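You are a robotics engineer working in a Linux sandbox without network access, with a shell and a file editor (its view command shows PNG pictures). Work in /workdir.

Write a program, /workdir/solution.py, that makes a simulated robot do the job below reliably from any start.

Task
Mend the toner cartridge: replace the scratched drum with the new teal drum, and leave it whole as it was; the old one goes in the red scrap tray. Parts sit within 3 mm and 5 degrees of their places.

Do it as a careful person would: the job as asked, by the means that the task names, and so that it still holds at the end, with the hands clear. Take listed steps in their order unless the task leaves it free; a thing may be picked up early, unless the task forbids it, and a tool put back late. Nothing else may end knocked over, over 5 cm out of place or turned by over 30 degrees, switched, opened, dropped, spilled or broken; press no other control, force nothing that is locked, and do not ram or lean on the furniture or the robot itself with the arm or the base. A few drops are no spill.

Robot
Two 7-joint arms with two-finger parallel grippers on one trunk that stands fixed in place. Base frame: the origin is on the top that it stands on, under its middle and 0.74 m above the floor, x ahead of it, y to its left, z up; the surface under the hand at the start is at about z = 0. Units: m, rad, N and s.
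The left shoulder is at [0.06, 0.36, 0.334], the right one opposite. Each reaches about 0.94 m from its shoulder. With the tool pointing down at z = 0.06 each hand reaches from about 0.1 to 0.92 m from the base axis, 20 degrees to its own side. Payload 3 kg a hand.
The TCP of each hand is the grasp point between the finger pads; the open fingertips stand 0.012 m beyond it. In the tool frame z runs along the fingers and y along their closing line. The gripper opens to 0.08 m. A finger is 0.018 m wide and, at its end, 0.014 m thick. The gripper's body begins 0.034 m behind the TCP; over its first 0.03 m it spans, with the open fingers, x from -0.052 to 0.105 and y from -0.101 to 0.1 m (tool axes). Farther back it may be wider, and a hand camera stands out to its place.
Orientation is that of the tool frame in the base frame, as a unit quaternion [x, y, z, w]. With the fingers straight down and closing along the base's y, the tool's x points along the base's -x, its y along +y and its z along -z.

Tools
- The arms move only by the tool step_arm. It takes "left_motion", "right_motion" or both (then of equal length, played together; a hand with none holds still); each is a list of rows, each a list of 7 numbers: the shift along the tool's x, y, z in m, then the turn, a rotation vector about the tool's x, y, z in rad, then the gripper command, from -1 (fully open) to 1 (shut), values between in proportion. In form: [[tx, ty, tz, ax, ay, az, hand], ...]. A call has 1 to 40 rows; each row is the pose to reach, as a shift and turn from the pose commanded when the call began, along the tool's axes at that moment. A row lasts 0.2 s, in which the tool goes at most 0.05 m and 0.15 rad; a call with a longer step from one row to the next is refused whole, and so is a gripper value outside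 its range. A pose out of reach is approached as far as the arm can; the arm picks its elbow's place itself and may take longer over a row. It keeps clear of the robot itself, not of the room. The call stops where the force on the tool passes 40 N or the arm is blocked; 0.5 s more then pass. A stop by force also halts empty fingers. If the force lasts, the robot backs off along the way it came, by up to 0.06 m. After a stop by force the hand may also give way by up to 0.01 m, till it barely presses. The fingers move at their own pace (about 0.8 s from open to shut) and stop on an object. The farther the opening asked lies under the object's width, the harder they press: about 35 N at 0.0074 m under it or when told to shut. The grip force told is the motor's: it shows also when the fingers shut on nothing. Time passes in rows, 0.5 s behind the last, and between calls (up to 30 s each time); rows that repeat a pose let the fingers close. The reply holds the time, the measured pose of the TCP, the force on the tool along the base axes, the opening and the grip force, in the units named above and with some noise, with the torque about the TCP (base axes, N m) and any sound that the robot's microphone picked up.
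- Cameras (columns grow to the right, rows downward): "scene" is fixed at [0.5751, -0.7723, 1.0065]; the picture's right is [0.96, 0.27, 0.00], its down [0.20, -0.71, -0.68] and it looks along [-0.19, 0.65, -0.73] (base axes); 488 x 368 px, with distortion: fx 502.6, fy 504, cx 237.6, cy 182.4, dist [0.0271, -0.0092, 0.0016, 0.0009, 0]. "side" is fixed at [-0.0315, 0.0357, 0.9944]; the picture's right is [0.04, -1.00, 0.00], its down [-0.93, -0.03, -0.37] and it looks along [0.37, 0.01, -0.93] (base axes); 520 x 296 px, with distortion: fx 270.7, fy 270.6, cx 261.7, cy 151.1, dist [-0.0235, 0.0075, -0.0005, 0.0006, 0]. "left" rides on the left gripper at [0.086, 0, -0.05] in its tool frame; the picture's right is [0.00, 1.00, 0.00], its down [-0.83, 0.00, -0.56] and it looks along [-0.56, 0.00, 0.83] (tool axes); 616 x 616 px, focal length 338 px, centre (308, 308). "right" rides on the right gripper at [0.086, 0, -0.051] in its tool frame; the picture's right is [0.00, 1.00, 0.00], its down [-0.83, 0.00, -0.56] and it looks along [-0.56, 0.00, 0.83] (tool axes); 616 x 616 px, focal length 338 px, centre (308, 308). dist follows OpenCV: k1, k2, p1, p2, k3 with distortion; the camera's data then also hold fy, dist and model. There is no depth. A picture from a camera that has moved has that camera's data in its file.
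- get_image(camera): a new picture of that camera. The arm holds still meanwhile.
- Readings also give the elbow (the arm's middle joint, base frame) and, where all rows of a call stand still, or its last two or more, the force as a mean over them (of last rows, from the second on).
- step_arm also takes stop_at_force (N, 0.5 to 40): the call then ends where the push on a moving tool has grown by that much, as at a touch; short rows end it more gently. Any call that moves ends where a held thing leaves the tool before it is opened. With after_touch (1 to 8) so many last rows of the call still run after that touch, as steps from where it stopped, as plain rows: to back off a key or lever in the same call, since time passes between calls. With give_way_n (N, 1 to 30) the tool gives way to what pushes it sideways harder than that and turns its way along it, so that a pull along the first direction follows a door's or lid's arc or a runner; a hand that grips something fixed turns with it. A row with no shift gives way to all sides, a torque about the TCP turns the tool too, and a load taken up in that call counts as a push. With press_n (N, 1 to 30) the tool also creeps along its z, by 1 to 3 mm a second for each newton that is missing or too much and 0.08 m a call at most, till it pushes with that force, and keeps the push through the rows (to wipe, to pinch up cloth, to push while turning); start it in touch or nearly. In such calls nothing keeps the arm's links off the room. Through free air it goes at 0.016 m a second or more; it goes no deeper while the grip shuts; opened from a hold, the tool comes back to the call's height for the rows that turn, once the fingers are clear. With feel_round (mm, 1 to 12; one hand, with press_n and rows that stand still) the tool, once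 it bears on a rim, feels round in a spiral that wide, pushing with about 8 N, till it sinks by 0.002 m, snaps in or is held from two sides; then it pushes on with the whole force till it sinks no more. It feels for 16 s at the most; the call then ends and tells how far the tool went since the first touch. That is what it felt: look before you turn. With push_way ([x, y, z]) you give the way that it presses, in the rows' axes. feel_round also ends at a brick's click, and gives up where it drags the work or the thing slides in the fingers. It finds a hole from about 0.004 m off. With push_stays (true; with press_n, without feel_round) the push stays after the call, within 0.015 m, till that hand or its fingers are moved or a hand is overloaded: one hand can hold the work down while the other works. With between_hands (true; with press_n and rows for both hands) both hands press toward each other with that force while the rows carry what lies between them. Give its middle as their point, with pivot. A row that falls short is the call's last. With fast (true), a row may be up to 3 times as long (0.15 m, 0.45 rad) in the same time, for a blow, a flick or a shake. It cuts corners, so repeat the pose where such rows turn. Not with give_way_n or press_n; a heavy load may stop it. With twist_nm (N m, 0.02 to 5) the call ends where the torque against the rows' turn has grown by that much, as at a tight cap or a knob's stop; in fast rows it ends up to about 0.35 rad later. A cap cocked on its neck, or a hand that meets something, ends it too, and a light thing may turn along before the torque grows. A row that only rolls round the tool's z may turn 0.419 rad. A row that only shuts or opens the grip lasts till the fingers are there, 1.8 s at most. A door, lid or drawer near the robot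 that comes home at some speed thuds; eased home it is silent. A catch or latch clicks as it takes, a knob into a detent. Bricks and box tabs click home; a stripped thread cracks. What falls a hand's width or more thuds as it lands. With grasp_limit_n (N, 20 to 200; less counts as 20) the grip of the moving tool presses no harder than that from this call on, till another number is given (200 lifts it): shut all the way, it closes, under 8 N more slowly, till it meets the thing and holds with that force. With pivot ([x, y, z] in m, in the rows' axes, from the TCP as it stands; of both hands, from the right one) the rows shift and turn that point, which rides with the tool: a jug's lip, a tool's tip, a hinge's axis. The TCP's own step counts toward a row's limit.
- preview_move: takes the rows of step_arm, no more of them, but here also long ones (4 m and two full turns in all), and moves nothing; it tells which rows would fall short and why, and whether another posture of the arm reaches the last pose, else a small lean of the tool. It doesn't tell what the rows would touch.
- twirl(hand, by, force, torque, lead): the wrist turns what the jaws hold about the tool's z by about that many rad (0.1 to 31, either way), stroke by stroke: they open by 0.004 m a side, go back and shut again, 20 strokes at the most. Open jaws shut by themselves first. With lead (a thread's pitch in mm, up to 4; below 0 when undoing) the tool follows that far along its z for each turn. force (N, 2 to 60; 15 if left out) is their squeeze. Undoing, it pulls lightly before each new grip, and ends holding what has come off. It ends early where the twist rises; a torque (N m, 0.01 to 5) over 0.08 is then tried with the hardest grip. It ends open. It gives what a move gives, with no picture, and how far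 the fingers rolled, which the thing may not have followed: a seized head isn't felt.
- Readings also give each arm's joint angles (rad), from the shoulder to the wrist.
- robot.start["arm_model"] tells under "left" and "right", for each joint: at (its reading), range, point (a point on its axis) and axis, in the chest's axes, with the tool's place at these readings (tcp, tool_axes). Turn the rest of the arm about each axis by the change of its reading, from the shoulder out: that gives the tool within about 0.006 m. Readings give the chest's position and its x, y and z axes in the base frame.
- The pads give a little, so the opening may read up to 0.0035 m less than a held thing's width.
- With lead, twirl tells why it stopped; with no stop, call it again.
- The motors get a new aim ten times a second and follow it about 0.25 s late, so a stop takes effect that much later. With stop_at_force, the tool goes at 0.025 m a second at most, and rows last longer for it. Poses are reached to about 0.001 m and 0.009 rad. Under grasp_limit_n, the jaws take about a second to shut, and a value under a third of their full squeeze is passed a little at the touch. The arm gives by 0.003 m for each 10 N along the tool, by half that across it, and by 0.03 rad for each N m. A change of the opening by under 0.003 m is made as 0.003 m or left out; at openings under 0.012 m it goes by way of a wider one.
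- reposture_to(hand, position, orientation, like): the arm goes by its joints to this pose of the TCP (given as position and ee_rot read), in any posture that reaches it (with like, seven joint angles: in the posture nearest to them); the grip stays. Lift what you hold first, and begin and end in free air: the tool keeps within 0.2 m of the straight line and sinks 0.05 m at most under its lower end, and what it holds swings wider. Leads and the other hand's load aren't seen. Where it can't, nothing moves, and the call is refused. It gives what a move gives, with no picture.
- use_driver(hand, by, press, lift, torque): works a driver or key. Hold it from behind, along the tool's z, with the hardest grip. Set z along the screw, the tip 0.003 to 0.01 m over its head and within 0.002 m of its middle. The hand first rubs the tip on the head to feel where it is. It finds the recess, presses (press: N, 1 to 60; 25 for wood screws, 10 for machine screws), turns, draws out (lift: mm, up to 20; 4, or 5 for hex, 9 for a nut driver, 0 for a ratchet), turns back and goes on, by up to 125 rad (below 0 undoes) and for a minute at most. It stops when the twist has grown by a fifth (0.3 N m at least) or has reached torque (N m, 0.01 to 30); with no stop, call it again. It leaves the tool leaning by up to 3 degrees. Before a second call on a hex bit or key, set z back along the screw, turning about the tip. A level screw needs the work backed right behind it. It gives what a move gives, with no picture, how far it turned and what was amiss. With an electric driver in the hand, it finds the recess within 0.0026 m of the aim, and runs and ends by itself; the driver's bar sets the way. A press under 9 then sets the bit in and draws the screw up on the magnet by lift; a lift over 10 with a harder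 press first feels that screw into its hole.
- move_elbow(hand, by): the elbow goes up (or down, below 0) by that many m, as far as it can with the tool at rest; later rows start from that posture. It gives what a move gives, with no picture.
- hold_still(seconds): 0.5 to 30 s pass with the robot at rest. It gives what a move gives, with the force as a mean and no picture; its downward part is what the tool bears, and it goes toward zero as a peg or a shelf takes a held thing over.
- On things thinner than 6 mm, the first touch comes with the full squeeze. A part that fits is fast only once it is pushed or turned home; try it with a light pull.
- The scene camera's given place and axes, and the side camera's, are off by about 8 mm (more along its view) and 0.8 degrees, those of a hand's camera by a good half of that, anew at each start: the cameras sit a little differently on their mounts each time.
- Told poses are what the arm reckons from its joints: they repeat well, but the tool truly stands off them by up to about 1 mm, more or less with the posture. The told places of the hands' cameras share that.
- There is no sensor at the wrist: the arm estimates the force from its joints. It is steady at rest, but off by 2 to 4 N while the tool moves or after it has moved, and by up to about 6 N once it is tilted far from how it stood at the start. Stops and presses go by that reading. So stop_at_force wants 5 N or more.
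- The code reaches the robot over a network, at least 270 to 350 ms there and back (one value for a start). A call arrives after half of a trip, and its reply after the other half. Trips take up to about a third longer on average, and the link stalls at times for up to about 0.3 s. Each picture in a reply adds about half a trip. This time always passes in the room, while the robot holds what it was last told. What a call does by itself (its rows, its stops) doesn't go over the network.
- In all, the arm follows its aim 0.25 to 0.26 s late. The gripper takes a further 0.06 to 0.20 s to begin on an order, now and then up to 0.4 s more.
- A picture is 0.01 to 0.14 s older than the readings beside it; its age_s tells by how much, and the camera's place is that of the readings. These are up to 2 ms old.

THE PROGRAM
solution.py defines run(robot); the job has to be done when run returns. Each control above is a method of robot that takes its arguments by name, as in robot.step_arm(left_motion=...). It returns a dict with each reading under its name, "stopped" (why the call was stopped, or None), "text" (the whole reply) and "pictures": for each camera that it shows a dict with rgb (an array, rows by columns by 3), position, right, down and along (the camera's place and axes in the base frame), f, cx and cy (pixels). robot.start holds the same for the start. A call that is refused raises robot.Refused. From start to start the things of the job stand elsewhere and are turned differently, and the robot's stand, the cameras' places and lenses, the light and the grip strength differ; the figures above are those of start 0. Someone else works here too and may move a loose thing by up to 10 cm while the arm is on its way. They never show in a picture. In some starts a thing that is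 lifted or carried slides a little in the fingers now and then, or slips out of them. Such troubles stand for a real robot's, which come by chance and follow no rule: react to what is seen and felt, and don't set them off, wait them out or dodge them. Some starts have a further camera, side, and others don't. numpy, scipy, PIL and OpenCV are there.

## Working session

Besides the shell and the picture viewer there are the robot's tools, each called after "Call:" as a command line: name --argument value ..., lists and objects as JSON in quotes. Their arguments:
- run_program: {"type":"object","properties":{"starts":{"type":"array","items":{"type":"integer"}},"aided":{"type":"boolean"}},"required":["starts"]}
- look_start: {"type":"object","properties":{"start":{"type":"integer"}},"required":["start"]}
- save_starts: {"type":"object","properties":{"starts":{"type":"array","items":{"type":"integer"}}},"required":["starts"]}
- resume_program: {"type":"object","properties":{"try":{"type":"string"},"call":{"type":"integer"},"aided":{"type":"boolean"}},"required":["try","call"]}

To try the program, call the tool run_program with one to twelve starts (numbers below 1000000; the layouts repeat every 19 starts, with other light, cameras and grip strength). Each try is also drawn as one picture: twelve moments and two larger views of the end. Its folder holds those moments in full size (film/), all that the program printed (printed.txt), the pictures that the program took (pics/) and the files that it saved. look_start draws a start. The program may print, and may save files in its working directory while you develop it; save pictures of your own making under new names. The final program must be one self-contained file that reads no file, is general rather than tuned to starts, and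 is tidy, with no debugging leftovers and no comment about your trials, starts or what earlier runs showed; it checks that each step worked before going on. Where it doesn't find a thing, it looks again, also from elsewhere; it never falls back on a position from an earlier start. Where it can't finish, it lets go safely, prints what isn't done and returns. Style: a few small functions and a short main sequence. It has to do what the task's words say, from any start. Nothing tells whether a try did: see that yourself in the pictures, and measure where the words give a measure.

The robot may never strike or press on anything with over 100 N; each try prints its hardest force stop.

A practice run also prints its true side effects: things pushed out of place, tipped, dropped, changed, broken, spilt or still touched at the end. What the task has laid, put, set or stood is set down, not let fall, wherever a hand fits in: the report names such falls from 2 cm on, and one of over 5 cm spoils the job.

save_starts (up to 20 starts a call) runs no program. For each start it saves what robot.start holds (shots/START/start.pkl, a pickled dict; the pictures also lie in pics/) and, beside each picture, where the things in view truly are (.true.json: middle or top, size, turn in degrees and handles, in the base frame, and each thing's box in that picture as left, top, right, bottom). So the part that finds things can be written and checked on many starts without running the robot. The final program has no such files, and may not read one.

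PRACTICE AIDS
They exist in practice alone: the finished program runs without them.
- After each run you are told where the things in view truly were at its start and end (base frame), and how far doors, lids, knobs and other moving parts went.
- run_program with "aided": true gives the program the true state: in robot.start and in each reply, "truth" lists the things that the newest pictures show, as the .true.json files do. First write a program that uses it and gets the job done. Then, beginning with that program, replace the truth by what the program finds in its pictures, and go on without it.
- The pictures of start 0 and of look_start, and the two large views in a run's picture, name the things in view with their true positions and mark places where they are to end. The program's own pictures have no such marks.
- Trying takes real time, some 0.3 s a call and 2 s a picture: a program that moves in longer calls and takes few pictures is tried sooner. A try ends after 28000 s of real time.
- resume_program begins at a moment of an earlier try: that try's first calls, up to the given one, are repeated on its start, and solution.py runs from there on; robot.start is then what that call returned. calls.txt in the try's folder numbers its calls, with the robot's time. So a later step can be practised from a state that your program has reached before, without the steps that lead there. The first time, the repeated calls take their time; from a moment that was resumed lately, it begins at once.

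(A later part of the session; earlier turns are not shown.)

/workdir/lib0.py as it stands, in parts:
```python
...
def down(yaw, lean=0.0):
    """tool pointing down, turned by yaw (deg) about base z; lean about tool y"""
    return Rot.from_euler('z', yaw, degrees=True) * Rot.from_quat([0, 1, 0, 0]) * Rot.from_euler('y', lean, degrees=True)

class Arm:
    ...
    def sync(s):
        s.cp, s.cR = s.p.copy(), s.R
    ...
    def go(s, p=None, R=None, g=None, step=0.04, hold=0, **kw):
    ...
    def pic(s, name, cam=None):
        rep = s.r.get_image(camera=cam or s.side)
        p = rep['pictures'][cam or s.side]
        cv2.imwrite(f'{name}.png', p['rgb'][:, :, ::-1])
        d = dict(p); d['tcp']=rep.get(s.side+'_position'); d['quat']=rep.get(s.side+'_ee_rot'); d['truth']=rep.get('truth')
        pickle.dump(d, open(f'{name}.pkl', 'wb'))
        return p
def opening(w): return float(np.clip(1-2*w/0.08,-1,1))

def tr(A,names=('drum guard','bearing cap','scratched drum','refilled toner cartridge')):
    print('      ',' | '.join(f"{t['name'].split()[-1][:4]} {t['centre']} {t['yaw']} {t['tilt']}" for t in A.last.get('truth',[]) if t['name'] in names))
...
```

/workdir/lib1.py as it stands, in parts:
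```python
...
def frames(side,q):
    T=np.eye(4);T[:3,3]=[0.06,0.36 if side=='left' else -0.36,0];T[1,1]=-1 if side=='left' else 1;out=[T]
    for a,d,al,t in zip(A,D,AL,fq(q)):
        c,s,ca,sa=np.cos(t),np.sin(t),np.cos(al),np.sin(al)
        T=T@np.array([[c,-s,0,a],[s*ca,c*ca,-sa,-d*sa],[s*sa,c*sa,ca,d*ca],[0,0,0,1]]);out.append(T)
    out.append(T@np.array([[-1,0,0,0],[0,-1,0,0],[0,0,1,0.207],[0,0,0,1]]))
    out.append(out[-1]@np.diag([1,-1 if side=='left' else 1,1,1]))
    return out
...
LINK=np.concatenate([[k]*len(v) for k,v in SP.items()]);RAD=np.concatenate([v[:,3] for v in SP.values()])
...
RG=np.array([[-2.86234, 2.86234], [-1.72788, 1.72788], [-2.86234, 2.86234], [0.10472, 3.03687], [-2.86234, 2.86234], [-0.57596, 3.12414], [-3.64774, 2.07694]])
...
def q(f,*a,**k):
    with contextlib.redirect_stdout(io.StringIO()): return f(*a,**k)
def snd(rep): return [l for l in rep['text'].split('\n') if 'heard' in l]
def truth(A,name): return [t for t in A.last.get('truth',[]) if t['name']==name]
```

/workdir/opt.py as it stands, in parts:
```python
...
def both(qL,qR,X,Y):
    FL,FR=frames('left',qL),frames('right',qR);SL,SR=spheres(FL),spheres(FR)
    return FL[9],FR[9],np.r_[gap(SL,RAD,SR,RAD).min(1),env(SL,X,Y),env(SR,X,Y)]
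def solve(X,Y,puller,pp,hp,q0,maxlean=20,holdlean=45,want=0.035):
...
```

```bash
cd /workdir; cat > ex14.py <<'E'
def run(robot):
    L = Arm(robot, 'left'); R = Arm(robot, 'right')
    q(R.go,g=opening(0.04)); q(R.go,R.cp+[0,0,0.05]); q(R.go,[0.25,0.231,0.1]); q(R.go,[0.25,0.231,0.0195]); q(R.go,g=1); q(R.go,[0.25,0.231,0.085])
    c=[t for t in truth(R,'bearing cap') if t['centre'][1]>0][0]['centre']; off=np.array(c)-R.p; print('off',off)
    b=truth(R,'refilled toner cartridge')[0]; d=np.array(truth(R,'new teal drum')[0]['centre']); cr=np.array([t for t in truth(R,'bearing cap') if t['centre'][1]<0][0]['centre'])
    tgt=2*d-cr; tgt[2]=0; print(tgt,b['yaw'])
    p=tgt-off*[1,1,0]+[0,0.002,0]
    q(R.go,p+[0,0,0.08],down(89.5)); R.go(p+[0,0,0.066]); R.go(p+[0,0,0.05],stop_at_force=5,step=0.002); tr(R)
    rep=R.go(hold=5,press_n=14,feel_round=4); print(rep['text'][-400:]); R.sync(); tr(R)
    q(R.go,g=opening(0.04)); q(R.go,R.cp+[0,0,0.06]); tr(R)
    q(R.go,[0.439,0.04,0.12],down(90)); q(R.go,[0.439,0.04,0.034]); R.go(g=1); q(R.go,[0.439,0.04,0.12]); q(R.go,[0.208,0.04,0.1]); R.pic('k_over'); tr(R)
E
cat lib0.py lib1.py ex14.py > solution.py
```

```text
(no output)
```

Call:
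resume_program --try "runs/017_start0" --call 171 --aided true

```text
start 0: the program ran to its end; ended at 326 s after 18 calls; force stops 1, the hardest at 40 N; side effects: tc guard is still touched; picture: runs/018_start0/film.png
truly, at the start (base frame, m): new teal drum middle [0.338, 0.096, 0.026], turned -84.0 degrees; bearing cap middle [0.198, 0.173, 0.046], turned -90.0 degrees; bearing cap middle [0.198, -0.093, 0.046], turned -90.0 degrees; drum guard middle [0.207, 0.04, 0.057], turned -90.0 degrees; scratched drum middle [0.198, 0.04, 0.034], turned -90.0 degrees; tray top [0.438, 0.04, 0.004], turned -90.0 degrees; cartridge leaflet middle [0.611, 0.096, 0.133], turned -92.0 degrees; key chart middle [0.529, -0.41, 0.133], turned -90.0 degrees; red scrap tray middle [0.438, 0.04, 0.015], turned -90.0 degrees; drum cradle middle [0.338, 0.096, 0.012], turned -84.0 degrees; six key cap middle [0.334, -0.208, 0.014], turned -90.0 degrees; lock key cap middle [0.334, -0.25, 0.014], turned -90.0 degrees
truly, at the end (base frame, m): new teal drum middle [0.195, 0.043, 0.034], turned -90.0 degrees; bearing cap middle [0.196, 0.176, 0.046], turned -91.0 degrees; bearing cap middle [0.193, -0.09, 0.046], turned -90.0 degrees; drum guard middle [0.208, 0.041, 0.084], turned -90.0 degrees; scratched drum middle [0.118, 0.04, 0.013], turned -90.0 degrees; tray top [0.438, 0.04, 0.004], turned -90.0 degrees; refilled toner cartridge middle [0.223, 0.043, 0.025], turned -91.0 degrees; drum cradle middle [0.338, 0.096, 0.012], turned -84.0 degrees; red scrap tray middle [0.438, 0.04, 0.015], turned -90.0 degrees; back key cap middle [0.25, -0.208, 0.014], turned -90.0 degrees; zero key cap middle [0.292, -0.2, 0.014], turned -90.0 degrees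; six key cap middle [0.334, -0.208, 0.014], turned -90.0 degrees; eight key cap middle [0.25, -0.25, 0.014], turned -90.0 degrees; minus key cap middle [0.292, -0.25, 0.014], turned -90.0 degrees; key drying rack middle [0.296, -0.25, 0.007], turned -90.0 degrees; lock key cap middle [0.334, -0.25, 0.014], turned -90.0 degrees
off [ 1.00e-04  1.00e-03 -1.13e-02]
[0.199 0.174 0.   ] -90.0
right go [0.1989 0.175  0.066 ] -> [0.1997 0.1755 0.0672] F [-0.7  0.4  1.6] open 0.0251 gf 35.3 rot err [0.001 0.001 0.003] stopped None []
right go [0.1989 0.175  0.05  ] -> [0.1995 0.1752 0.0621] F [-1.   0.1  1.9] open 0.0251 gf 34.9 rot err [0.001 0.001 0.003] stopped stopped in row 4 (right hand): the force on the tool changed by as much as was asked; the commanded pose now lies on the row's line, as far along as the tool got []
       cap [0.2, 0.176, 0.051] -90.0 0 | cap [0.197, -0.094, 0.046] -90.0 0 | guar [0.439, 0.04, 0.019] -90.0 0 | drum [0.118, 0.04, 0.013] -90.0 19 | cart [0.226, 0.039, 0.025] -90.0 0
right go [0.1995 0.1752 0.0621] -> [0.1961 0.1743 0.0578] F [-0.4 -0.1  1.5] open 0.0251 gf 35.5 rot err [-0.014  0.003 -0.   ] stopped stopped in row 6 (right hand): it sank and bears again, or is held from two sides; the commanded pose is now the measured one ['the right tool went since the first touch: [-0.0035, -0.0015, -0.0042]', 'heard: snap']
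 [0.185, -0.166, 0.5651]
right joints allow a turn about the tool's z of: [2.793, -4.189]
the right tool went since the first touch: [-0.0035, -0.0015, -0.0042]
chest position: [0.0001, -0.0, 0.334]
chest axes: [[1.0, 0.0, 0.0], [0.0, 1.0, 0.0], [0.0, 0.0, 1.0]]
heard: snap
stopped in row 6 (right hand): it sank and bears again, or is held from two sides; the commanded pose is now the measured one
       cap [0.196, 0.175, 0.046] -91.0 1 | cap [0.196, -0.091, 0.046] -89.0 0 | guar [0.439, 0.04, 0.019] -90.0 0 | drum [0.118, 0.04, 0.013] -90.0 19 | cart [0.225, 0.042, 0.025] -90.0 0
       cap [0.196, 0.176, 0.046] -91.0 0 | cap [0.193, -0.09, 0.046] -90.0 0 | guar [0.439, 0.04, 0.019] -90.0 0 | drum [0.118, 0.04, 0.013] -90.0 19 | cart [0.223, 0.043, 0.025] -91.0 0
right go [0.439 0.04  0.034] -> [0.4397 0.0399 0.0341] F [-1.6  1.4  1.9] open 0.0133 gf 35.1 rot err [ 0.     0.003 -0.001] stopped None []
       cap [0.196, 0.176, 0.046] -91.0 0 | cap [0.193, -0.09, 0.046] -90.0 0 | guar [0.207, 0.041, 0.084] -90.0 0 | drum [0.118, 0.04, 0.013] -90.0 19 | cart [0.223, 0.043, 0.025] -91.0 0
```

```bash
cd /workdir; tail -19 runs/018_start0/calls.txt; cat > ex15.py <<'E'
def run(robot):
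    L = Arm(robot, 'left'); R = Arm(robot, 'right')
    def st(): 
        d=truth(R,'drum guard')[0]; b=truth(R,'refilled toner cartridge')[0]; return d['centre'],d['yaw'],d['tilt'],b['centre'],b['yaw'],b['tilt']
    c=np.array([0.2045,0.0425,0])
    for dx,dy,da in [(0,6,0),(0,-6,0),(6,0,0),(-6,0,0),(0,4,0),(0,-4,0),(4,0,0),(-4,0,0),(0,2.5,0),(0,-2.5,0),(2.5,0,0),(-2.5,0,0),(0,0,0)]:
        p=c+[dx/1000,dy/1000,0]
        q(R.go,p+[0,0,0.09],down(89.4+da)); rep=q(R.go,p+[0,0,0.069],stop_at_force=5,step=0.002)
        print(dx,dy,da,R.p,R.F,bool(rep['stopped']),snd(rep),*st())
        if snd(rep): return
        if (dx,dy,da)!=(0,0,0): q(R.go,R.cp*[1,1,0]+[0,0,0.09])
    for k in range(5):
        rep=q(R.go,R.cp-[0,0,0.0008],hold=3); print(round(R.cp[2],4),R.p,R.F,snd(rep),*st())
E
cat lib0.py lib1.py ex15.py > solution.py
```

```text
171 291.0 s step_arm
172 292.5 s step_arm
173 293.9 s step_arm
174 296.8 s step_arm
175 298.2 s step_arm
176 299.8 s step_arm
177 301.1 s step_arm
178 302.4 s step_arm
179 303.5 s step_arm
180 305.2 s step_arm
181 313.3 s step_arm
182 314.6 s step_arm
183 315.9 s step_arm
184 318.2 s step_arm
185 319.6 s step_arm
186 321.1 s step_arm
187 322.8 s step_arm
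188 325.0 s step_arm
189 325.4 s get_image
```

Call:
resume_program --try "runs/018_start0" --call 189 --aided true

```text
start 0: the program ran to its end; ended at 399 s after 43 calls; force stops 1, the hardest at 40 N; side effects: tc guard is still touched; picture: runs/019_start0/film.png
truly, at the start (base frame, m): new teal drum middle [0.338, 0.096, 0.026], turned -84.0 degrees; bearing cap middle [0.198, 0.173, 0.046], turned -90.0 degrees; bearing cap middle [0.198, -0.093, 0.046], turned -90.0 degrees; drum guard middle [0.207, 0.04, 0.057], turned -90.0 degrees; scratched drum middle [0.198, 0.04, 0.034], turned -90.0 degrees; tray top [0.438, 0.04, 0.004], turned -90.0 degrees; cartridge leaflet middle [0.611, 0.096, 0.133], turned -92.0 degrees; key chart middle [0.529, -0.41, 0.133], turned -90.0 degrees; red scrap tray middle [0.438, 0.04, 0.015], turned -90.0 degrees; drum cradle middle [0.338, 0.096, 0.012], turned -84.0 degrees; six key cap middle [0.334, -0.208, 0.014], turned -90.0 degrees; lock key cap middle [0.334, -0.25, 0.014], turned -90.0 degrees
truly, at the end (base frame, m): new teal drum middle [0.195, 0.043, 0.034], turned -90.0 degrees; bearing cap middle [0.196, 0.176, 0.046], turned -91.0 degrees; bearing cap middle [0.194, -0.09, 0.046], turned -90.0 degrees; drum guard middle [0.204, 0.043, 0.058], turned -91.0 degrees; scratched drum middle [0.118, 0.04, 0.013], turned -90.0 degrees; tray top [0.438, 0.04, 0.004], turned -90.0 degrees; refilled toner cartridge middle [0.224, 0.042, 0.025], turned -91.0 degrees; drum cradle middle [0.338, 0.096, 0.012], turned -84.0 degrees; red scrap tray middle [0.438, 0.04, 0.015], turned -90.0 degrees; back key cap middle [0.25, -0.208, 0.014], turned -90.0 degrees; zero key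 cap middle [0.292, -0.2, 0.014], turned -90.0 degrees; six key cap middle [0.334, -0.208, 0.014], turned -90.0 degrees; eight key cap middle [0.25, -0.25, 0.014], turned -90.0 degrees; minus key cap middle [0.292, -0.25, 0.014], turned -90.0 degrees; key drying rack middle [0.296, -0.25, 0.007], turned -90.0 degrees; lock key cap middle [0.334, -0.25, 0.014], turned -90.0 degrees
0 6 0 [0.2051 0.0478 0.0755] [-0.9  0.3  1. ] True [] [0.205, 0.048, 0.06] -91.0 0 [0.223, 0.043, 0.025] -91.0 0
0 -6 0 [0.2043 0.0367 0.0758] [-0.7  1.1  0. ] True [] [0.204, 0.037, 0.06] -90.0 0 [0.223, 0.043, 0.025] -91.0 0
6 0 0 [0.2111 0.043  0.0801] [-1.  -0.4  2.1] True [] [0.211, 0.043, 0.064] -91.0 0 [0.223, 0.043, 0.025] -91.0 0
-6 0 0 [0.1981 0.0419 0.0754] [-1.5  1.2  1. ] True [] [0.198, 0.042, 0.06] -90.0 1 [0.223, 0.043, 0.025] -91.0 0
0 4 0 [0.2044 0.0469 0.0757] [-1.   1.2  0.3] True [] [0.204, 0.047, 0.06] -90.0 1 [0.223, 0.043, 0.025] -91.0 0
0 -4 0 [0.204  0.0384 0.0752] [-1.3  0.6 -0.3] True [] [0.204, 0.039, 0.06] -91.0 0 [0.224, 0.043, 0.025] -91.0 0
4 0 0 [0.2092 0.0432 0.0801] [-0.6 -0.4  2.2] True [] [0.209, 0.043, 0.064] -91.0 0 [0.224, 0.043, 0.025] -91.0 0
-4 0 0 [0.1999 0.0422 0.076 ] [-1.3  0.8  1. ] True [] [0.2, 0.042, 0.061] -90.0 0 [0.224, 0.043, 0.025] -91.0 0
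0 2.5 0 [0.2051 0.0449 0.0747] [-1.1  0.5  1.7] True [] [0.205, 0.045, 0.059] -91.0 1 [0.224, 0.043, 0.025] -91.0 0
0 -2.5 0 [0.2042 0.0401 0.0756] [-0.8  1.9  1.4] True [] [0.204, 0.04, 0.06] -90.0 0 [0.224, 0.043, 0.025] -91.0 0
2.5 0 0 [0.2071 0.0423 0.0802] [-0.4  1.3  1.5] True [] [0.207, 0.042, 0.065] -91.0 0 [0.224, 0.043, 0.025] -91.0 0
-2.5 0 0 [0.2024 0.043  0.076 ] [-1.5  0.8  1. ] True [] [0.202, 0.043, 0.06] -90.0 0 [0.224, 0.043, 0.025] -91.0 0
0 0 0 [0.2043 0.0421 0.0734] [-2.3  1.5 -0.1] True [] [0.204, 0.042, 0.058] -91.0 0 [0.224, 0.042, 0.025] -91.0 0
0.0726 [0.2043 0.0422 0.0734] [-2.2  1.4  0.1] [] [0.204, 0.042, 0.058] -91.0 0 [0.224, 0.042, 0.025] -91.0 0
0.0718 [0.2044 0.0424 0.0733] [-2.4  1.3  3.5] [] [0.205, 0.043, 0.058] -91.0 0 [0.224, 0.042, 0.025] -91.0 0
0.071 [0.2043 0.0425 0.0733] [-2.8  0.3  6.4] [] [0.204, 0.043, 0.058] -91.0 0 [0.224, 0.042, 0.025] -91.0 0
0.0702 [0.2043 0.0425 0.0732] [-1.4  1.9  9. ] [] [0.204, 0.043, 0.058] -91.0 0 [0.224, 0.042, 0.025] -91.0 0
0.0694 [0.2044 0.0425 0.0732] [-3.5  0.8 11.4] [] [0.204, 0.043, 0.058] -91.0 0 [0.224, 0.042, 0.025] -91.0 0
```

```bash
cd /workdir; cat > ex16.py <<'E'
def run(robot):
    L = Arm(robot, 'left'); R = Arm(robot, 'right')
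    def st(): 
        d=truth(R,'drum guard')[0]; b=truth(R,'refilled toner cartridge')[0]; return d['centre'],d['yaw'],d['tilt'],b['centre'],b['yaw'],b['tilt']
    R.cp[2]=0.0694
    for n in (12,15,18,22,26,30):
        rep=q(R.go,hold=5,press_n=n); print(n,R.p,R.F,snd(rep),*st()); R.sync()
    q(R.go,R.cp+[0,0,0.001]); 
    for k in range(4): rep=q(R.go,R.cp+[0,0,0.001],hold=3); print(R.p,R.F,snd(rep),*st())
E
cat lib0.py lib1.py ex16.py > solution.py
```

```text
(no output)
```

Call:
resume_program --try "runs/019_start0" --call 232 --aided true

```text
start 0: the program ran to its end; ended at 420 s after 11 calls; force stops 0; side effects: tc guard is still touched; picture: runs/020_start0/film.png
truly, at the start (base frame, m): new teal drum middle [0.338, 0.096, 0.026], turned -84.0 degrees; bearing cap middle [0.198, 0.173, 0.046], turned -90.0 degrees; bearing cap middle [0.198, -0.093, 0.046], turned -90.0 degrees; drum guard middle [0.207, 0.04, 0.057], turned -90.0 degrees; scratched drum middle [0.198, 0.04, 0.034], turned -90.0 degrees; tray top [0.438, 0.04, 0.004], turned -90.0 degrees; cartridge leaflet middle [0.611, 0.096, 0.133], turned -92.0 degrees; key chart middle [0.529, -0.41, 0.133], turned -90.0 degrees; red scrap tray middle [0.438, 0.04, 0.015], turned -90.0 degrees; drum cradle middle [0.338, 0.096, 0.012], turned -84.0 degrees; six key cap middle [0.334, -0.208, 0.014], turned -90.0 degrees; lock key cap middle [0.334, -0.25, 0.014], turned -90.0 degrees
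truly, at the end (base frame, m): new teal drum middle [0.195, 0.043, 0.034], turned -90.0 degrees; bearing cap middle [0.197, 0.176, 0.046], turned -91.0 degrees; bearing cap middle [0.194, -0.09, 0.046], turned -90.0 degrees; drum guard middle [0.204, 0.043, 0.057], turned -91.0 degrees; scratched drum middle [0.118, 0.04, 0.013], turned -90.0 degrees; tray top [0.438, 0.04, 0.004], turned -90.0 degrees; refilled toner cartridge middle [0.224, 0.043, 0.025], turned -91.0 degrees; drum cradle middle [0.338, 0.096, 0.012], turned -84.0 degrees; red scrap tray middle [0.438, 0.04, 0.015], turned -90.0 degrees; back key cap middle [0.25, -0.208, 0.014], turned -90.0 degrees; zero key cap middle [0.292, -0.2, 0.014], turned -90.0 degrees; six key cap middle [0.334, -0.208, 0.014], turned -90.0 degrees; eight key cap middle [0.25, -0.25, 0.014], turned -90.0 degrees; minus key cap middle [0.292, -0.25, 0.014], turned -90.0 degrees; key drying rack middle [0.296, -0.25, 0.007], turned -90.0 degrees; lock key cap middle [0.334, -0.25, 0.014], turned -90.0 degrees
12 [0.2045 0.0427 0.0732] [-2.1 -0.4 14.4] [] [0.204, 0.043, 0.058] -91.0 0 [0.224, 0.042, 0.025] -91.0 0
15 [0.2044 0.0429 0.0732] [-1.2  0.5 14. ] [] [0.204, 0.043, 0.058] -91.0 0 [0.224, 0.042, 0.025] -91.0 0
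18 [0.2041 0.0424 0.0722] [-4.  -1.9 17.9] ['heard: snap'] [0.204, 0.043, 0.057] -91.0 0 [0.224, 0.042, 0.025] -91.0 0
22 [0.2041 0.0425 0.0722] [-4.3 -2.8 21.2] [] [0.204, 0.043, 0.057] -91.0 0 [0.224, 0.042, 0.025] -91.0 0
26 [0.2042 0.0425 0.0722] [-4.8 -3.9 24.4] [] [0.204, 0.043, 0.057] -91.0 0 [0.224, 0.042, 0.025] -91.0 0
30 [0.2042 0.0426 0.0721] [-5.4 -6.  30.9] [] [0.204, 0.043, 0.057] -91.0 0 [0.224, 0.043, 0.025] -91.0 0
[0.2042 0.0427 0.0721] [-1.9 -3.1 23.7] [] [0.204, 0.043, 0.057] -91.0 0 [0.224, 0.043, 0.025] -91.0 0
[0.2043 0.0428 0.0721] [-1.6 -2.2 20.6] [] [0.204, 0.043, 0.057] -91.0 0 [0.224, 0.043, 0.025] -91.0 0
[0.2043 0.0428 0.0721] [-1.3 -1.1 17.3] [] [0.204, 0.043, 0.057] -91.0 0 [0.224, 0.043, 0.025] -91.0 0
[0.2043 0.0428 0.0721] [-1.  -0.1 14.2] [] [0.204, 0.043, 0.057] -91.0 0 [0.224, 0.043, 0.025] -91.0 0
```

```bash
cd /workdir; cat opt.py | head -50; nproc; python3 - <<'E'
import pickle,json,glob
for i in [0,1,2,5,10,12,13,3,4]:
    T={}
    for f in glob.glob(f'shots/{i}/pics/*.true.json'):
        d=json.load(open(f)); d=d if isinstance(d,list) else d.get('things',d)
        for t in d: T[t['name']]=t
    if i==0: print(T['cartridge leaflet']); print(list(T))
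    print(i,[(k[:12],T[k].get('centre',T[k].get('top')),T[k]['yaw']) for k in('refilled toner cartridge','cartridge leaflet','drum cradle') if k in T])
E
```

```text
from coll import *
np.set_printoptions(precision=2,suppress=True,linewidth=200)
def down(yaw, lean=0.0, roll=0.0):
    return Rot.from_euler('z', yaw, degrees=True) * Rot.from_quat([0, 1, 0, 0]) * Rot.from_euler('y', lean, degrees=True)* Rot.from_euler('x', roll, degrees=True)
def env(S,X,Y):
    """clearances of an arm's spheres to the room"""
    m=(LINK>=3); m[-3:]=False; s=S[m]; r=RAD[m]
    table=s[:,2]-r-np.where((s[:,0]<X+0.1)&(abs(s[:,1]-Y)<0.17),0.058,0.042)
    leaf=((X+0.31-s[:,0])*0.85+s[:,2]*0.52)-r+np.maximum(0,s[:,2]-0.27)*2+np.maximum(0,s[:,1]-Y-0.32)
    wall=Y+0.5-s[:,1]-r; back=s[:,0]-r+0.13
    own=gap(S[LINK>=6],RAD[LINK>=6],S[LINK<=2],RAD[LINK<=2]).ravel()
    return np.r_[table+0.01,leaf,wall,back,own+0.005,gap(s,r,POST[:,:3],POST[:,3]).min(1)+0.015]
def both(qL,qR,X,Y):
    FL,FR=frames('left',qL),frames('right',qR);SL,SR=spheres(FL),spheres(FR)
    return FL[9],FR[9],np.r_[gap(SL,RAD,SR,RAD).min(1),env(SL,X,Y),env(SR,X,Y)]
def solve(X,Y,puller,pp,hp,q0,maxlean=20,holdlean=45,want=0.035):
    def f(q):
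        TL,TR,c=both(q[:7],q[7:],X,Y); TP,TH=(TL,TR) if puller=='left' else (TR,TL)
        tip=TH[:3,3]+TH[:3,2]*0.012
        lp=np.degrees(np.arccos(np.clip(-TP[2,2],-1,1)));lh=np.degrees(np.arccos(np.clip(-TH[2,2],-1,1)))
        return np.r_[(TP[:3,3]-[X,Y,0]-pp)*300,TP[1:3,1]*50,(tip-[X,Y,0]-hp)*300,max(0,lp-maxlean),max(0,lh-holdlean),np.maximum(0,want-c)*60,TP[:2,2]*0.3,TH[:2,2]*0.2,q[[2,9]]*0.03,q[[4,11]]*0.03]
    lo=np.tile(RG[:,0]+0.08,2);hi=np.tile(RG[:,1]-0.08,2)
    r=least_squares(f,np.clip(q0,lo+1e-3,hi-1e-3),bounds=(lo,hi),max_nfev=80)
    return r.x,r.cost
def desc(T):
    return f"z{T[:3,2]} x{T[:3,0]}"
def search(X,Y,puller,pp,hp,n=14,show=3,**k):
    rng=np.random.default_rng(0);out=[]
    for i in range(n):
        q0=np.r_[[1,0.1,0,2.7,0,0.4,-0.8],[1,0.2,0,2.5,0,0.4,-0.8]]+rng.normal(size=14)*np.tile([.4,.2,.5,.1,1.2,.3,1.6],2)
        out.append(solve(X,Y,puller,pp,hp,q0,**k))
    out.sort(key=lambda t:t[1]);last=None
    for q,c in out:
        if last is not None and abs(q-last).max()<0.3: continue
        last=q;TL,TR,cl=both(q[:7],q[7:],X,Y)
        print(f' cost {c:.2f} clr {cl.min():.3f} L',q[:7],desc(TL),'R',q[7:],desc(TR));show-=1
        if not show:break
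GU=[0.002,0,0.071];CL=[0,0.133,0.058];CR=[0,-0.133,0.058]
if __name__=='__main__':
  for X,Y in[(0.198,0.04),(0.098,0.09)]:
    for name,pl,pp,hp in[('guard by R','right',GU,[0.053,0.1,0.05]),('guard by L','left',GU,[0.053,-0.1,0.05]),('capL by R','right',CL,[0.053,0,0.05]),('capL by L','left',CL,[0.0,-0.01,0.047]),('capR by R','right',CR,[0,0.01,0.047])]:
        print(X,Y,name);search(X,Y,pl,pp,hp,n=10,show=2)
2
{'name': 'cartridge leaflet', 'centre': [0.611, 0.096, 0.133], 'size': [0.42, 0.193, 0.265], 'yaw': -92.0, 'tilt': 0, 'foot_top_z': [0.0, 0.265], 'box': [0, 134, 284, 616]}
['new teal drum', 'bearing cap', 'drum guard', 'scratched drum', 'tray', 'cartridge leaflet', 'key chart', 'red scrap tray', 'drum cradle', 'six key cap', 'lock key cap']
0 [('cartridge le', [0.611, 0.096, 0.133], -92.0), ('drum cradle', [0.338, 0.096, 0.012], -84.0)]
1 [('cartridge le', [0.511, 0.126, 0.133], -87.0)]
2 [('cartridge le', [0.61, 0.09, 0.133], -90.0), ('drum cradle', [0.323, 0.107, 0.012], -90.0)]
5 [('refilled ton', [0.177, 0.09, 0.025], -90.0), ('cartridge le', [0.555, 0.131, 0.133], -87.0), ('drum cradle', [0.277, 0.048, 0.012], -90.0)]
10 [('cartridge le', [0.624, 0.143, 0.133], -89.0), ('drum cradle', [0.335, 0.1, 0.012], -96.0)]
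12 [('cartridge le', [0.556, 0.139, 0.133], -87.0), ('drum cradle', [0.279, -0.025, 0.012], -94.0)]
13 [('cartridge le', [0.601, 0.091, 0.133], -92.0), ('drum cradle', [0.338, 0.04, 0.012], -90.0)]
3 [('cartridge le', [0.611, 0.044, 0.133], -88.0)]
4 [('cartridge le', [0.604, 0.075, 0.133], -88.0), ('drum cradle', [0.338, 0.012, 0.012], -85.0)]
```

```bash
cd /workdir; cat > opt3.py <<'E'
from opt import *
import sys
def ik(side,p,R,q0,q3):
    q=np.array(q0,float); q[2]=q3; idx=[0,1,3,4,5,6]; sg=np.array([1,1,1,-1,1,-1,1])*(-1 if side=='left' else 1)
    for it in range(25):
        F=frames(side,q); T=F[9]
        e=np.r_[p-T[:3,3],Rot.from_matrix(R@T[:3,:3].T).as_rotvec()]
        if abs(e).max()<1e-4: break
        ax=np.array([F[i+1][:3,2] for i in range(7)])*sg[:,None]; o=np.array([F[i+1][:3,3] for i in range(7)])
        J=np.c_[np.cross(ax,T[:3,3]-o),ax].T[:,idx]
        d=np.linalg.solve(J.T@J+1e-5*np.eye(6),J.T@e); q[idx]+=d*min(1,0.4/abs(d).max())
    return q,abs(e).max()
SEEN=[(0.198,0.04),(0.098,0.09),(0.198,0.09),(0.148,0.09),(0.198,0.14),(0.148,0.04)]
MORE=[(0.098,0.04),(0.098,0.14),(0.148,0.14),(0.248,0.04),(0.198,-0.01)]
def holder(yaw,lean,roll): return down(yaw,lean,roll).as_matrix()
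def ev(x,pp,ryaw,lays,show=False):
    hy,yaw,lean,roll,q3l,q3r,rl=x; hy=hy/1000; q3l/=100; q3r/=100
    RL=holder(yaw,lean,roll); RR=down(ryaw,rl).as_matrix(); out=[]
    for X,Y in lays:
        tipz=0.05+0.009*abs(RL[2,0])+0.014*abs(RL[2,1])
        qL,eL=ik('left',np.array([X+0.057,Y+hy,tipz])-RL[:,2]*0.012,RL,[0.5,0.3,0,2.5,0,1.0,0.5+np.radians(yaw+30)],q3l)
        qR,eR=ik('right',np.array([X,Y,0])+pp,RR,[1,0.2,0,2.5,0,0.5,1-np.radians(ryaw)],q3r)
        TL,TR,c=both(qL,qR,X,Y)
        lim=min(np.minimum(q-RG[:,0],RG[:,1]-q).min() for q in(qL,qR)); sing=min(qL[5],qR[5])
        n=len(RAD)
        out.append(min(c.min(),lim*0.4,sing*0.3)-10*(eL+eR))
        if show: print('  ',(X,Y),f'{out[-1]:.3f} arm {c[:n].min():.3f}(link {LINK[c[:n].argmin()]}) env {c[n:].min():.3f} lim {lim:.2f}',qL,qR)
    return np.array(out)
def opt(pp,ryaw,x0,hr,lays=SEEN):
    def f(x):
        o=ev(x,pp,ryaw,lays)
        return -(np.minimum(o,0.045).min()+0.3*np.minimum(o,0.045).mean())+max(0,hr[0]-x[0],x[0]-hr[1])*0.01+max(0,abs(x[6])-15)*0.01+max(0,abs(x[2])-48)*0.01+2e-6*(x[6]**2+x[3]**2)+2e-7*(x[4]**2+x[5]**2)
    r=minimize(f,x0,method='Nelder-Mead',options=dict(maxfev=450,initial_simplex=np.r_[[x0],x0+np.diag([20,20,8,10,25,25,6])]))
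    return r.x
if __name__=='__main__':
    name,ryaw,hy,yaw=sys.argv[1],float(sys.argv[2]),float(sys.argv[3]),float(sys.argv[4])
    pp,hr={'g':([0.009,0,0.071],(-110,110)),'l':([0,0.133,0.057],(-30,110)),'r':([0,-0.133,0.057],(-110,30))}[name]
    x=opt(np.array(pp),ryaw,np.array([hy,yaw,35,0,20,0,0.]),hr); print(sys.argv[1:],x); ev(x,np.array(pp),ryaw,SEEN+MORE,True)
E
export OMP_NUM_THREADS=1; python3 -c "
from opt3 import *
print(holder(0,35,0)[:,2],holder(0,35,0)[:,0],holder(-30,35,0)[:,2],down(90,10).as_matrix()[:,2])"
(timeout 280 python3 opt3.py g 90 110 20 > /tmp/a1 & timeout 280 python3 opt3.py l 90 -20 -20 > /tmp/a2; wait); cat /tmp/a1 /tmp/a2
```

```text
[-0.57  0.   -0.82] [-0.82  0.    0.57] [-0.5   0.29 -0.82] [-0.   -0.17 -0.98]
['g', '90', '110', '20'] [109.92  36.23  45.11 -17.16  14.71  53.59  -1.36]
   (0.198, 0.04) 0.033 arm 0.033(link 8) env 0.033 lim 0.40 [0.37 0.25 0.15 2.63 0.59 1.02 0.52] [ 0.59  0.27  0.54  2.62 -0.47  0.29 -0.02]
   (0.098, 0.09) 0.033 arm 0.033(link 8) env 0.033 lim 0.08 [0.43 0.07 0.15 2.95 0.73 0.91 0.4 ] [ 0.84  0.33  0.54  2.54 -0.51  0.33  0.26]
   (0.198, 0.09) 0.033 arm 0.033(link 8) env 0.033 lim 0.34 [0.24 0.22 0.15 2.7  0.49 1.01 0.47] [ 0.64  0.37  0.54  2.47 -0.51  0.37  0.05]
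   (0.148, 0.09) 0.033 arm 0.033(link 8) env 0.033 lim 0.21 [0.32 0.14 0.15 2.83 0.59 0.96 0.44] [ 0.74  0.34  0.54  2.51 -0.51  0.35  0.15]
   (0.198, 0.14) 0.033 arm 0.033(link 8) env 0.033 lim 0.30 [0.1  0.19 0.15 2.74 0.38 1.01 0.43] [ 0.69  0.47  0.54  2.3  -0.53  0.46  0.08]
   (0.148, 0.04) 0.030 arm 0.033(link 8) env 0.030 lim 0.28 [0.46 0.18 0.15 2.76 0.7  0.96 0.49] [ 0.7   0.25  0.54  2.67 -0.46  0.26  0.09]
   (0.098, 0.04) 0.016 arm 0.033(link 8) env 0.016 lim 0.17 [0.58 0.12 0.15 2.87 0.84 0.91 0.45] [ 0.81  0.23  0.54  2.7  -0.46  0.25  0.22]
   (0.098, 0.14) 0.008 arm 0.033(link 8) env 0.029 lim 0.02 [0.25 0.04 0.15 3.02 0.57 0.9  0.36] [ 0.87  0.43  0.54  2.37 -0.53  0.42  0.28]
   (0.148, 0.14) 0.033 arm 0.033(link 8) env 0.033 lim 0.15 [0.16 0.11 0.15 2.88 0.46 0.95 0.39] [ 0.78  0.45  0.54  2.35 -0.53  0.44  0.18]
   (0.248, 0.04) 0.033 arm 0.033(link 8) env 0.033 lim 0.48 [0.3  0.33 0.15 2.49 0.5  1.08 0.55] [ 0.49  0.32  0.54  2.56 -0.48  0.32 -0.12]
   (0.198, -0.01) 0.033 arm 0.033(link 8) env 0.033 lim 0.26 [0.48 0.3  0.15 2.55 0.66 1.02 0.58] [ 0.54  0.18  0.54  2.78 -0.4   0.21 -0.12]
['l', '90', '-20', '-20'] [  5.91 -30.13  43.57   6.24  26.29  -9.8  -15.  ]
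   (0.198, 0.04) 0.025 arm 0.025(link 8) env 0.025 lim 0.70 [0.58 0.43 0.26 2.31 0.25 1.12 0.19] [ 1.5   0.49 -0.1   2.3   0.74  0.12 -0.88]
   (0.098, 0.09) 0.025 arm 0.025(link 8) env 0.025 lim 0.39 [0.71 0.24 0.26 2.64 0.43 0.97 0.13] [ 1.66  0.54 -0.1   2.23  0.41  0.12 -0.39]
   (0.198, 0.09) 0.025 arm 0.025(link 8) env 0.025 lim 0.61 [0.51 0.36 0.26 2.43 0.22 1.09 0.13] [ 1.49  0.57 -0.1   2.16  0.54  0.18 -0.68]
   (0.148, 0.09) 0.025 arm 0.025(link 8) env 0.025 lim 0.49 [0.6  0.29 0.26 2.54 0.32 1.03 0.13] [ 1.57  0.55 -0.1   2.2   0.49  0.15 -0.55]
   (0.198, 0.14) 0.023 arm 0.023(link 0) env 0.025 lim 0.50 [0.42 0.3  0.26 2.54 0.17 1.06 0.07] [ 1.48  0.66 -0.1   1.99  0.4   0.26 -0.54]
   (0.148, 0.04) 0.025 arm 0.025(link 8) env 0.025 lim 0.62 [0.67 0.37 0.26 2.42 0.34 1.06 0.19] [ 1.6   0.48 -0.1   2.34  0.72  0.09 -0.76]
   (0.098, 0.04) 0.016 arm 0.025(link 8) env 0.021 lim 0.52 [0.77 0.31 0.26 2.51 0.45 1.   0.19] [ 1.7   0.47 -0.1   2.37  0.65  0.05 -0.6 ]
   (0.098, 0.14) -0.009 arm -0.009(link 0) env 0.025 lim 0.28 [0.63 0.17 0.26 2.76 0.4  0.94 0.07] [ 1.63  0.63 -0.1   2.05  0.29  0.21 -0.28]
   (0.148, 0.14) 0.006 arm 0.006(link 0) env 0.025 lim 0.38 [0.51 0.23 0.26 2.66 0.27 1.   0.07] [ 1.56  0.64 -0.1   2.03  0.36  0.23 -0.42]
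   (0.248, 0.04) 0.025 arm 0.025(link 8) env 0.025 lim 0.74 [0.51 0.49 0.26 2.19 0.18 1.2  0.18] [ 1.4   0.51 -0.1   2.25  0.73  0.17 -0.95]
   (0.198, -0.01) 0.025 arm 0.025(link 8) env 0.025 lim 0.62 [0.65 0.5  0.26 2.18 0.27 1.16 0.25] [ 1.52  0.42 -0.1   2.42  1.02  0.09 -1.14]
```

```bash
cd /workdir; export OMP_NUM_THREADS=1; sed -i "s/'l':(\[0,0.133,0.057\],(-30,110))/'l':([0,0.133,0.057],(-45,110))/; s/'r':(\[0,-0.133,0.057\],(-110,30))/'r':([0,-0.133,0.057],(-110,45))/" opt3.py
(timeout 280 python3 opt3.py l 90 -45 -50 > /tmp/a1 & timeout 280 python3 opt3.py r 90 30 10 > /tmp/a2; wait); (timeout 280 python3 opt3.py l 270 0 -20 > /tmp/a3 & timeout 280 python3 opt3.py l 90 -45 10 > /tmp/a4; wait); cat /tmp/a[1-4] | cut -c1-160
```

```text
['l', '90', '-45', '-50'] [-36.19 -29.94  46.22   9.9   17.01  -9.8  -15.  ]
   (0.198, 0.04) 0.025 arm 0.059(link 8) env 0.025 lim 0.70 [0.71 0.5  0.17 2.18 0.37 1.2  0.17] [ 1.5   0.49 -0.1   2.3   0.74  0.12 -0.88]
   (0.098, 0.09) 0.025 arm 0.036(link 8) env 0.025 lim 0.52 [0.83 0.31 0.17 2.52 0.53 1.05 0.11] [ 1.66  0.54 -0.1   2.23  0.41  0.12 -0.39]
   (0.198, 0.09) 0.025 arm 0.058(link 8) env 0.025 lim 0.73 [0.64 0.43 0.17 2.31 0.34 1.17 0.11] [ 1.49  0.57 -0.1   2.16  0.54  0.18 -0.68]
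   (0.148, 0.09) 0.025 arm 0.048(link 8) env 0.025 lim 0.61 [0.73 0.37 0.17 2.42 0.43 1.1  0.11] [ 1.57  0.55 -0.1   2.2   0.49  0.15 -0.55]
   (0.198, 0.14) 0.023 arm 0.023(link 0) env 0.025 lim 0.61 [0.56 0.36 0.17 2.43 0.3  1.13 0.06] [ 1.48  0.66 -0.1   1.99  0.4   0.26 -0.54]
   (0.148, 0.04) 0.025 arm 0.059(link 8) env 0.025 lim 0.66 [0.79 0.44 0.17 2.29 0.45 1.14 0.17] [ 1.6   0.48 -0.1   2.34  0.72  0.09 -0.76]
   (0.098, 0.04) 0.016 arm 0.052(link 8) env 0.021 lim 0.63 [0.89 0.39 0.17 2.39 0.55 1.08 0.18] [ 1.7   0.47 -0.1   2.37  0.65  0.05 -0.6 ]
   (0.098, 0.14) -0.010 arm -0.009(link 0) env 0.025 lim 0.39 [0.76 0.24 0.17 2.65 0.5  1.01 0.05] [ 1.63  0.63 -0.1   2.05  0.29  0.21 -0.28]
   (0.148, 0.14) 0.006 arm 0.006(link 0) env 0.025 lim 0.49 [0.65 0.3  0.17 2.54 0.39 1.07 0.06] [ 1.56  0.64 -0.1   2.03  0.36  0.23 -0.42]
   (0.248, 0.04) 0.025 arm 0.059(link 8) env 0.025 lim 0.74 [0.64 0.57 0.17 2.05 0.3  1.28 0.17] [ 1.4   0.51 -0.1   2.25  0.73  0.17 -0.95]
   (0.198, -0.01) 0.025 arm 0.059(link 8) env 0.025 lim 0.62 [0.77 0.58 0.17 2.04 0.39 1.25 0.23] [ 1.52  0.42 -0.1   2.42  1.02  0.09 -1.14]
['r', '90', '30', '10'] [38.52 31.52 32.56 -5.98  2.75  0.9   4.47]
   (0.198, 0.04) 0.031 arm 0.059(link 5) env 0.041 lim 0.08 [0.76 0.19 0.03 2.67 0.83 0.73 0.56] [ 1.05  0.07  0.01  2.96 -0.22  0.18 -0.3 ]
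   (0.098, 0.09) 0.008 arm 0.057(link 5) env 0.008 lim 0.08 [0.94 0.01 0.03 2.96 1.09 0.64 0.45] [ 1.43  0.1   0.01  2.9  -0.05  0.21 -0.08]
   (0.198, 0.09) 0.041 arm 0.058(link 5) env 0.041 lim 0.21 [0.65 0.13 0.03 2.76 0.77 0.73 0.49] [ 1.14  0.15  0.01  2.83 -0.14  0.24 -0.29]
   (0.148, 0.09) 0.018 arm 0.057(link 5) env 0.018 lim 0.16 [0.78 0.06 0.03 2.87 0.91 0.68 0.47] [ 1.28  0.12  0.01  2.88 -0.1   0.22 -0.18]
   (0.198, 0.14) 0.041 arm 0.057(link 5) env 0.041 lim 0.20 [0.52 0.08 0.03 2.84 0.7  0.73 0.43] [ 1.2   0.22  0.01  2.68 -0.1   0.31 -0.27]
   (0.148, 0.04) 0.008 arm 0.059(link 5) env 0.041 lim 0.02 [0.88 0.13 0.03 2.77 0.96 0.68 0.54] [ 1.21  0.04  0.01  3.02 -0.18  0.16 -0.18]
   (0.098, 0.04) -0.005 arm 0.058(link 5) env 0.041 lim -0.01 [1.03 0.08 0.03 2.85 1.12 0.64 0.52] [ 1.4   0.02  0.01  3.05 -0.09  0.14 -0.07]
   (0.098, 0.14) -0.014 arm 0.057(link 5) env -0.013 lim -0.03 [ 0.81 -0.07  0.03  3.06  1.01  0.64  0.38] [ 1.45  0.18  0.01  2.75 -0.04  0.28 -0.07]
   (0.148, 0.14) 0.003 arm 0.057(link 5) env 0.003 lim 0.08 [0.64 0.   0.03 2.96 0.83 0.68 0.4 ] [ 1.32  0.2   0.01  2.73 -0.07  0.29 -0.17]
   (0.248, 0.04) 0.040 arm 0.060(link 5) env 0.041 lim 0.15 [0.66 0.25 0.03 2.55 0.71 0.79 0.58] [ 0.92  0.12  0.01  2.89 -0.23  0.21 -0.41]
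   (0.198, -0.01) -0.018 arm 0.062(link 5) env 0.041 lim -0.04 [0.84 0.25 0.03 2.56 0.85 0.74 0.63] [ 0.9   0.01  0.01  3.08 -0.4   0.12 -0.26]
['l', '270', '0', '-20'] [-45.    -7.35  43.85  -5.11 -11.31  11.79  15.  ]
   (0.198, 0.04) 0.018 arm 0.034(link 5) env 0.029 lim 0.05 [ 1.01  0.48 -0.11  2.19  0.52  1.2   0.35] [ 1.21  0.48  0.12  2.35  0.2   0.06 -3.6 ]
   (0.098, 0.09) -0.014 arm -0.014(link 0) env 0.029 lim 0.51 [ 1.15  0.3  -0.11  2.53  0.64  1.03  0.33] [ 1.35  0.54  0.12  2.24 -0.25  0.11 -3.03]
   (0.198, 0.09) 0.028 arm 0.030(link 8) env 0.029 lim 0.20 [ 0.95  0.41 -0.11  2.32  0.48  1.15  0.3 ] [ 1.21  0.56  0.12  2.19  0.04  0.14 -3.44]
   (0.148, 0.09) 0.018 arm 0.018(link 8) env 0.029 lim 0.40 [ 1.04  0.35 -0.11  2.43  0.55  1.09  0.32] [ 1.28  0.55  0.12  2.22 -0.09  0.12 -3.25]
   (0.198, 0.14) 0.023 arm 0.023(link 0) env 0.029 lim 0.28 [ 0.88  0.34 -0.11  2.44  0.42  1.11  0.25] [ 1.23  0.66  0.12  2.   -0.03  0.23 -3.37]
   (0.148, 0.04) 0.008 arm 0.019(link 5) env 0.029 lim 0.34 [ 1.1   0.42 -0.11  2.3   0.59  1.13  0.37] [ 1.27  0.47  0.12  2.39 -0.03  0.03 -3.31]
   (0.098, 0.04) -0.004 arm -0.004(link 5) env 0.014 lim 0.60 [ 1.2   0.37 -0.11  2.39  0.67  1.08  0.38] [ 1.31  0.46  0.12  2.4  -0.39  0.03 -2.91]
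   (0.098, 0.14) -0.044 arm -0.044(link 0) env 0.029 lim 0.38 [ 1.09  0.22 -0.11  2.66  0.6   0.99  0.28] [ 1.37  0.63  0.12  2.05 -0.2   0.2  -3.06]
   (0.148, 0.14) 0.001 arm 0.002(link 0) env 0.029 lim 0.42 [ 0.97  0.28 -0.11  2.56  0.5   1.05  0.27] [ 1.3   0.64  0.12  2.04 -0.11  0.21 -3.22]
   (0.248, 0.04) -0.047 arm 0.041(link 5) env 0.029 lim -0.12 [ 0.93  0.54 -0.11  2.07  0.46  1.26  0.34] [ 1.13  0.5   0.12  2.29  0.29  0.1  -3.77]
   (0.198, -0.01) -0.144 arm 0.048(link 5) env 0.029 lim -0.36 [ 1.06  0.56 -0.11  2.05  0.55  1.25  0.41] [ 1.26  0.41  0.12  2.47  0.66  0.01 -4.01]
['l', '90', '-45', '10'] [ 12.14 -27.12  45.43  -0.33   8.08  -9.8  -15.  ]
   (0.198, 0.04) 0.025 arm 0.028(link 8) env 0.025 lim 0.70 [0.79 0.43 0.08 2.28 0.26 1.19 0.2 ] [ 1.5   0.49 -0.1   2.3   0.74  0.12 -0.88]
   (0.098, 0.09) 0.025 arm 0.028(link 8) env 0.025 lim 0.43 [0.91 0.26 0.08 2.61 0.4  1.03 0.18] [ 1.66  0.54 -0.1   2.23  0.41  0.12 -0.39]
   (0.198, 0.09) 0.025 arm 0.028(link 8) env 0.025 lim 0.63 [0.71 0.37 0.08 2.4  0.22 1.15 0.16] [ 1.49  0.57 -0.1   2.16  0.54  0.18 -0.68]
   (0.148, 0.09) 0.025 arm 0.028(link 8) env 0.025 lim 0.52 [0.81 0.31 0.08 2.51 0.3  1.09 0.17] [ 1.57  0.55 -0.1   2.2   0.49  0.15 -0.55]
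   (0.198, 0.14) 0.023 arm 0.023(link 0) env 0.025 lim 0.52 [0.63 0.31 0.08 2.51 0.16 1.1  0.11] [ 1.48  0.66 -0.1   1.99  0.4   0.26 -0.54]
   (0.148, 0.04) 0.025 arm 0.028(link 8) env 0.025 lim 0.65 [0.87 0.38 0.08 2.39 0.34 1.13 0.22] [ 1.6   0.48 -0.1   2.34  0.72  0.09 -0.76]
   (0.098, 0.04) 0.016 arm 0.028(link 8) env 0.021 lim 0.56 [0.98 0.33 0.08 2.48 0.43 1.08 0.23] [ 1.7   0.47 -0.1   2.37  0.65  0.05 -0.6 ]
   (0.098, 0.14) -0.010 arm -0.009(link 0) env 0.025 lim 0.30 [0.84 0.19 0.08 2.73 0.35 0.99 0.13] [ 1.63  0.63 -0.1   2.05  0.29  0.21 -0.28]
   (0.148, 0.14) 0.006 arm 0.006(link 0) env 0.025 lim 0.40 [0.72 0.24 0.08 2.63 0.25 1.04 0.12] [ 1.56  0.64 -0.1   2.03  0.36  0.23 -0.42]
   (0.248, 0.04) 0.025 arm 0.028(link 8) env 0.025 lim 0.74 [0.71 0.5  0.08 2.15 0.19 1.26 0.19] [ 1.4   0.51 -0.1   2.25  0.73  0.17 -0.95]
   (0.198, -0.01) 0.025 arm 0.028(link 8) env 0.025 lim 0.62 [0.85 0.51 0.08 2.14 0.29 1.24 0.25] [ 1.52  0.42 -0.1   2.42  1.02  0.09 -1.14]
```

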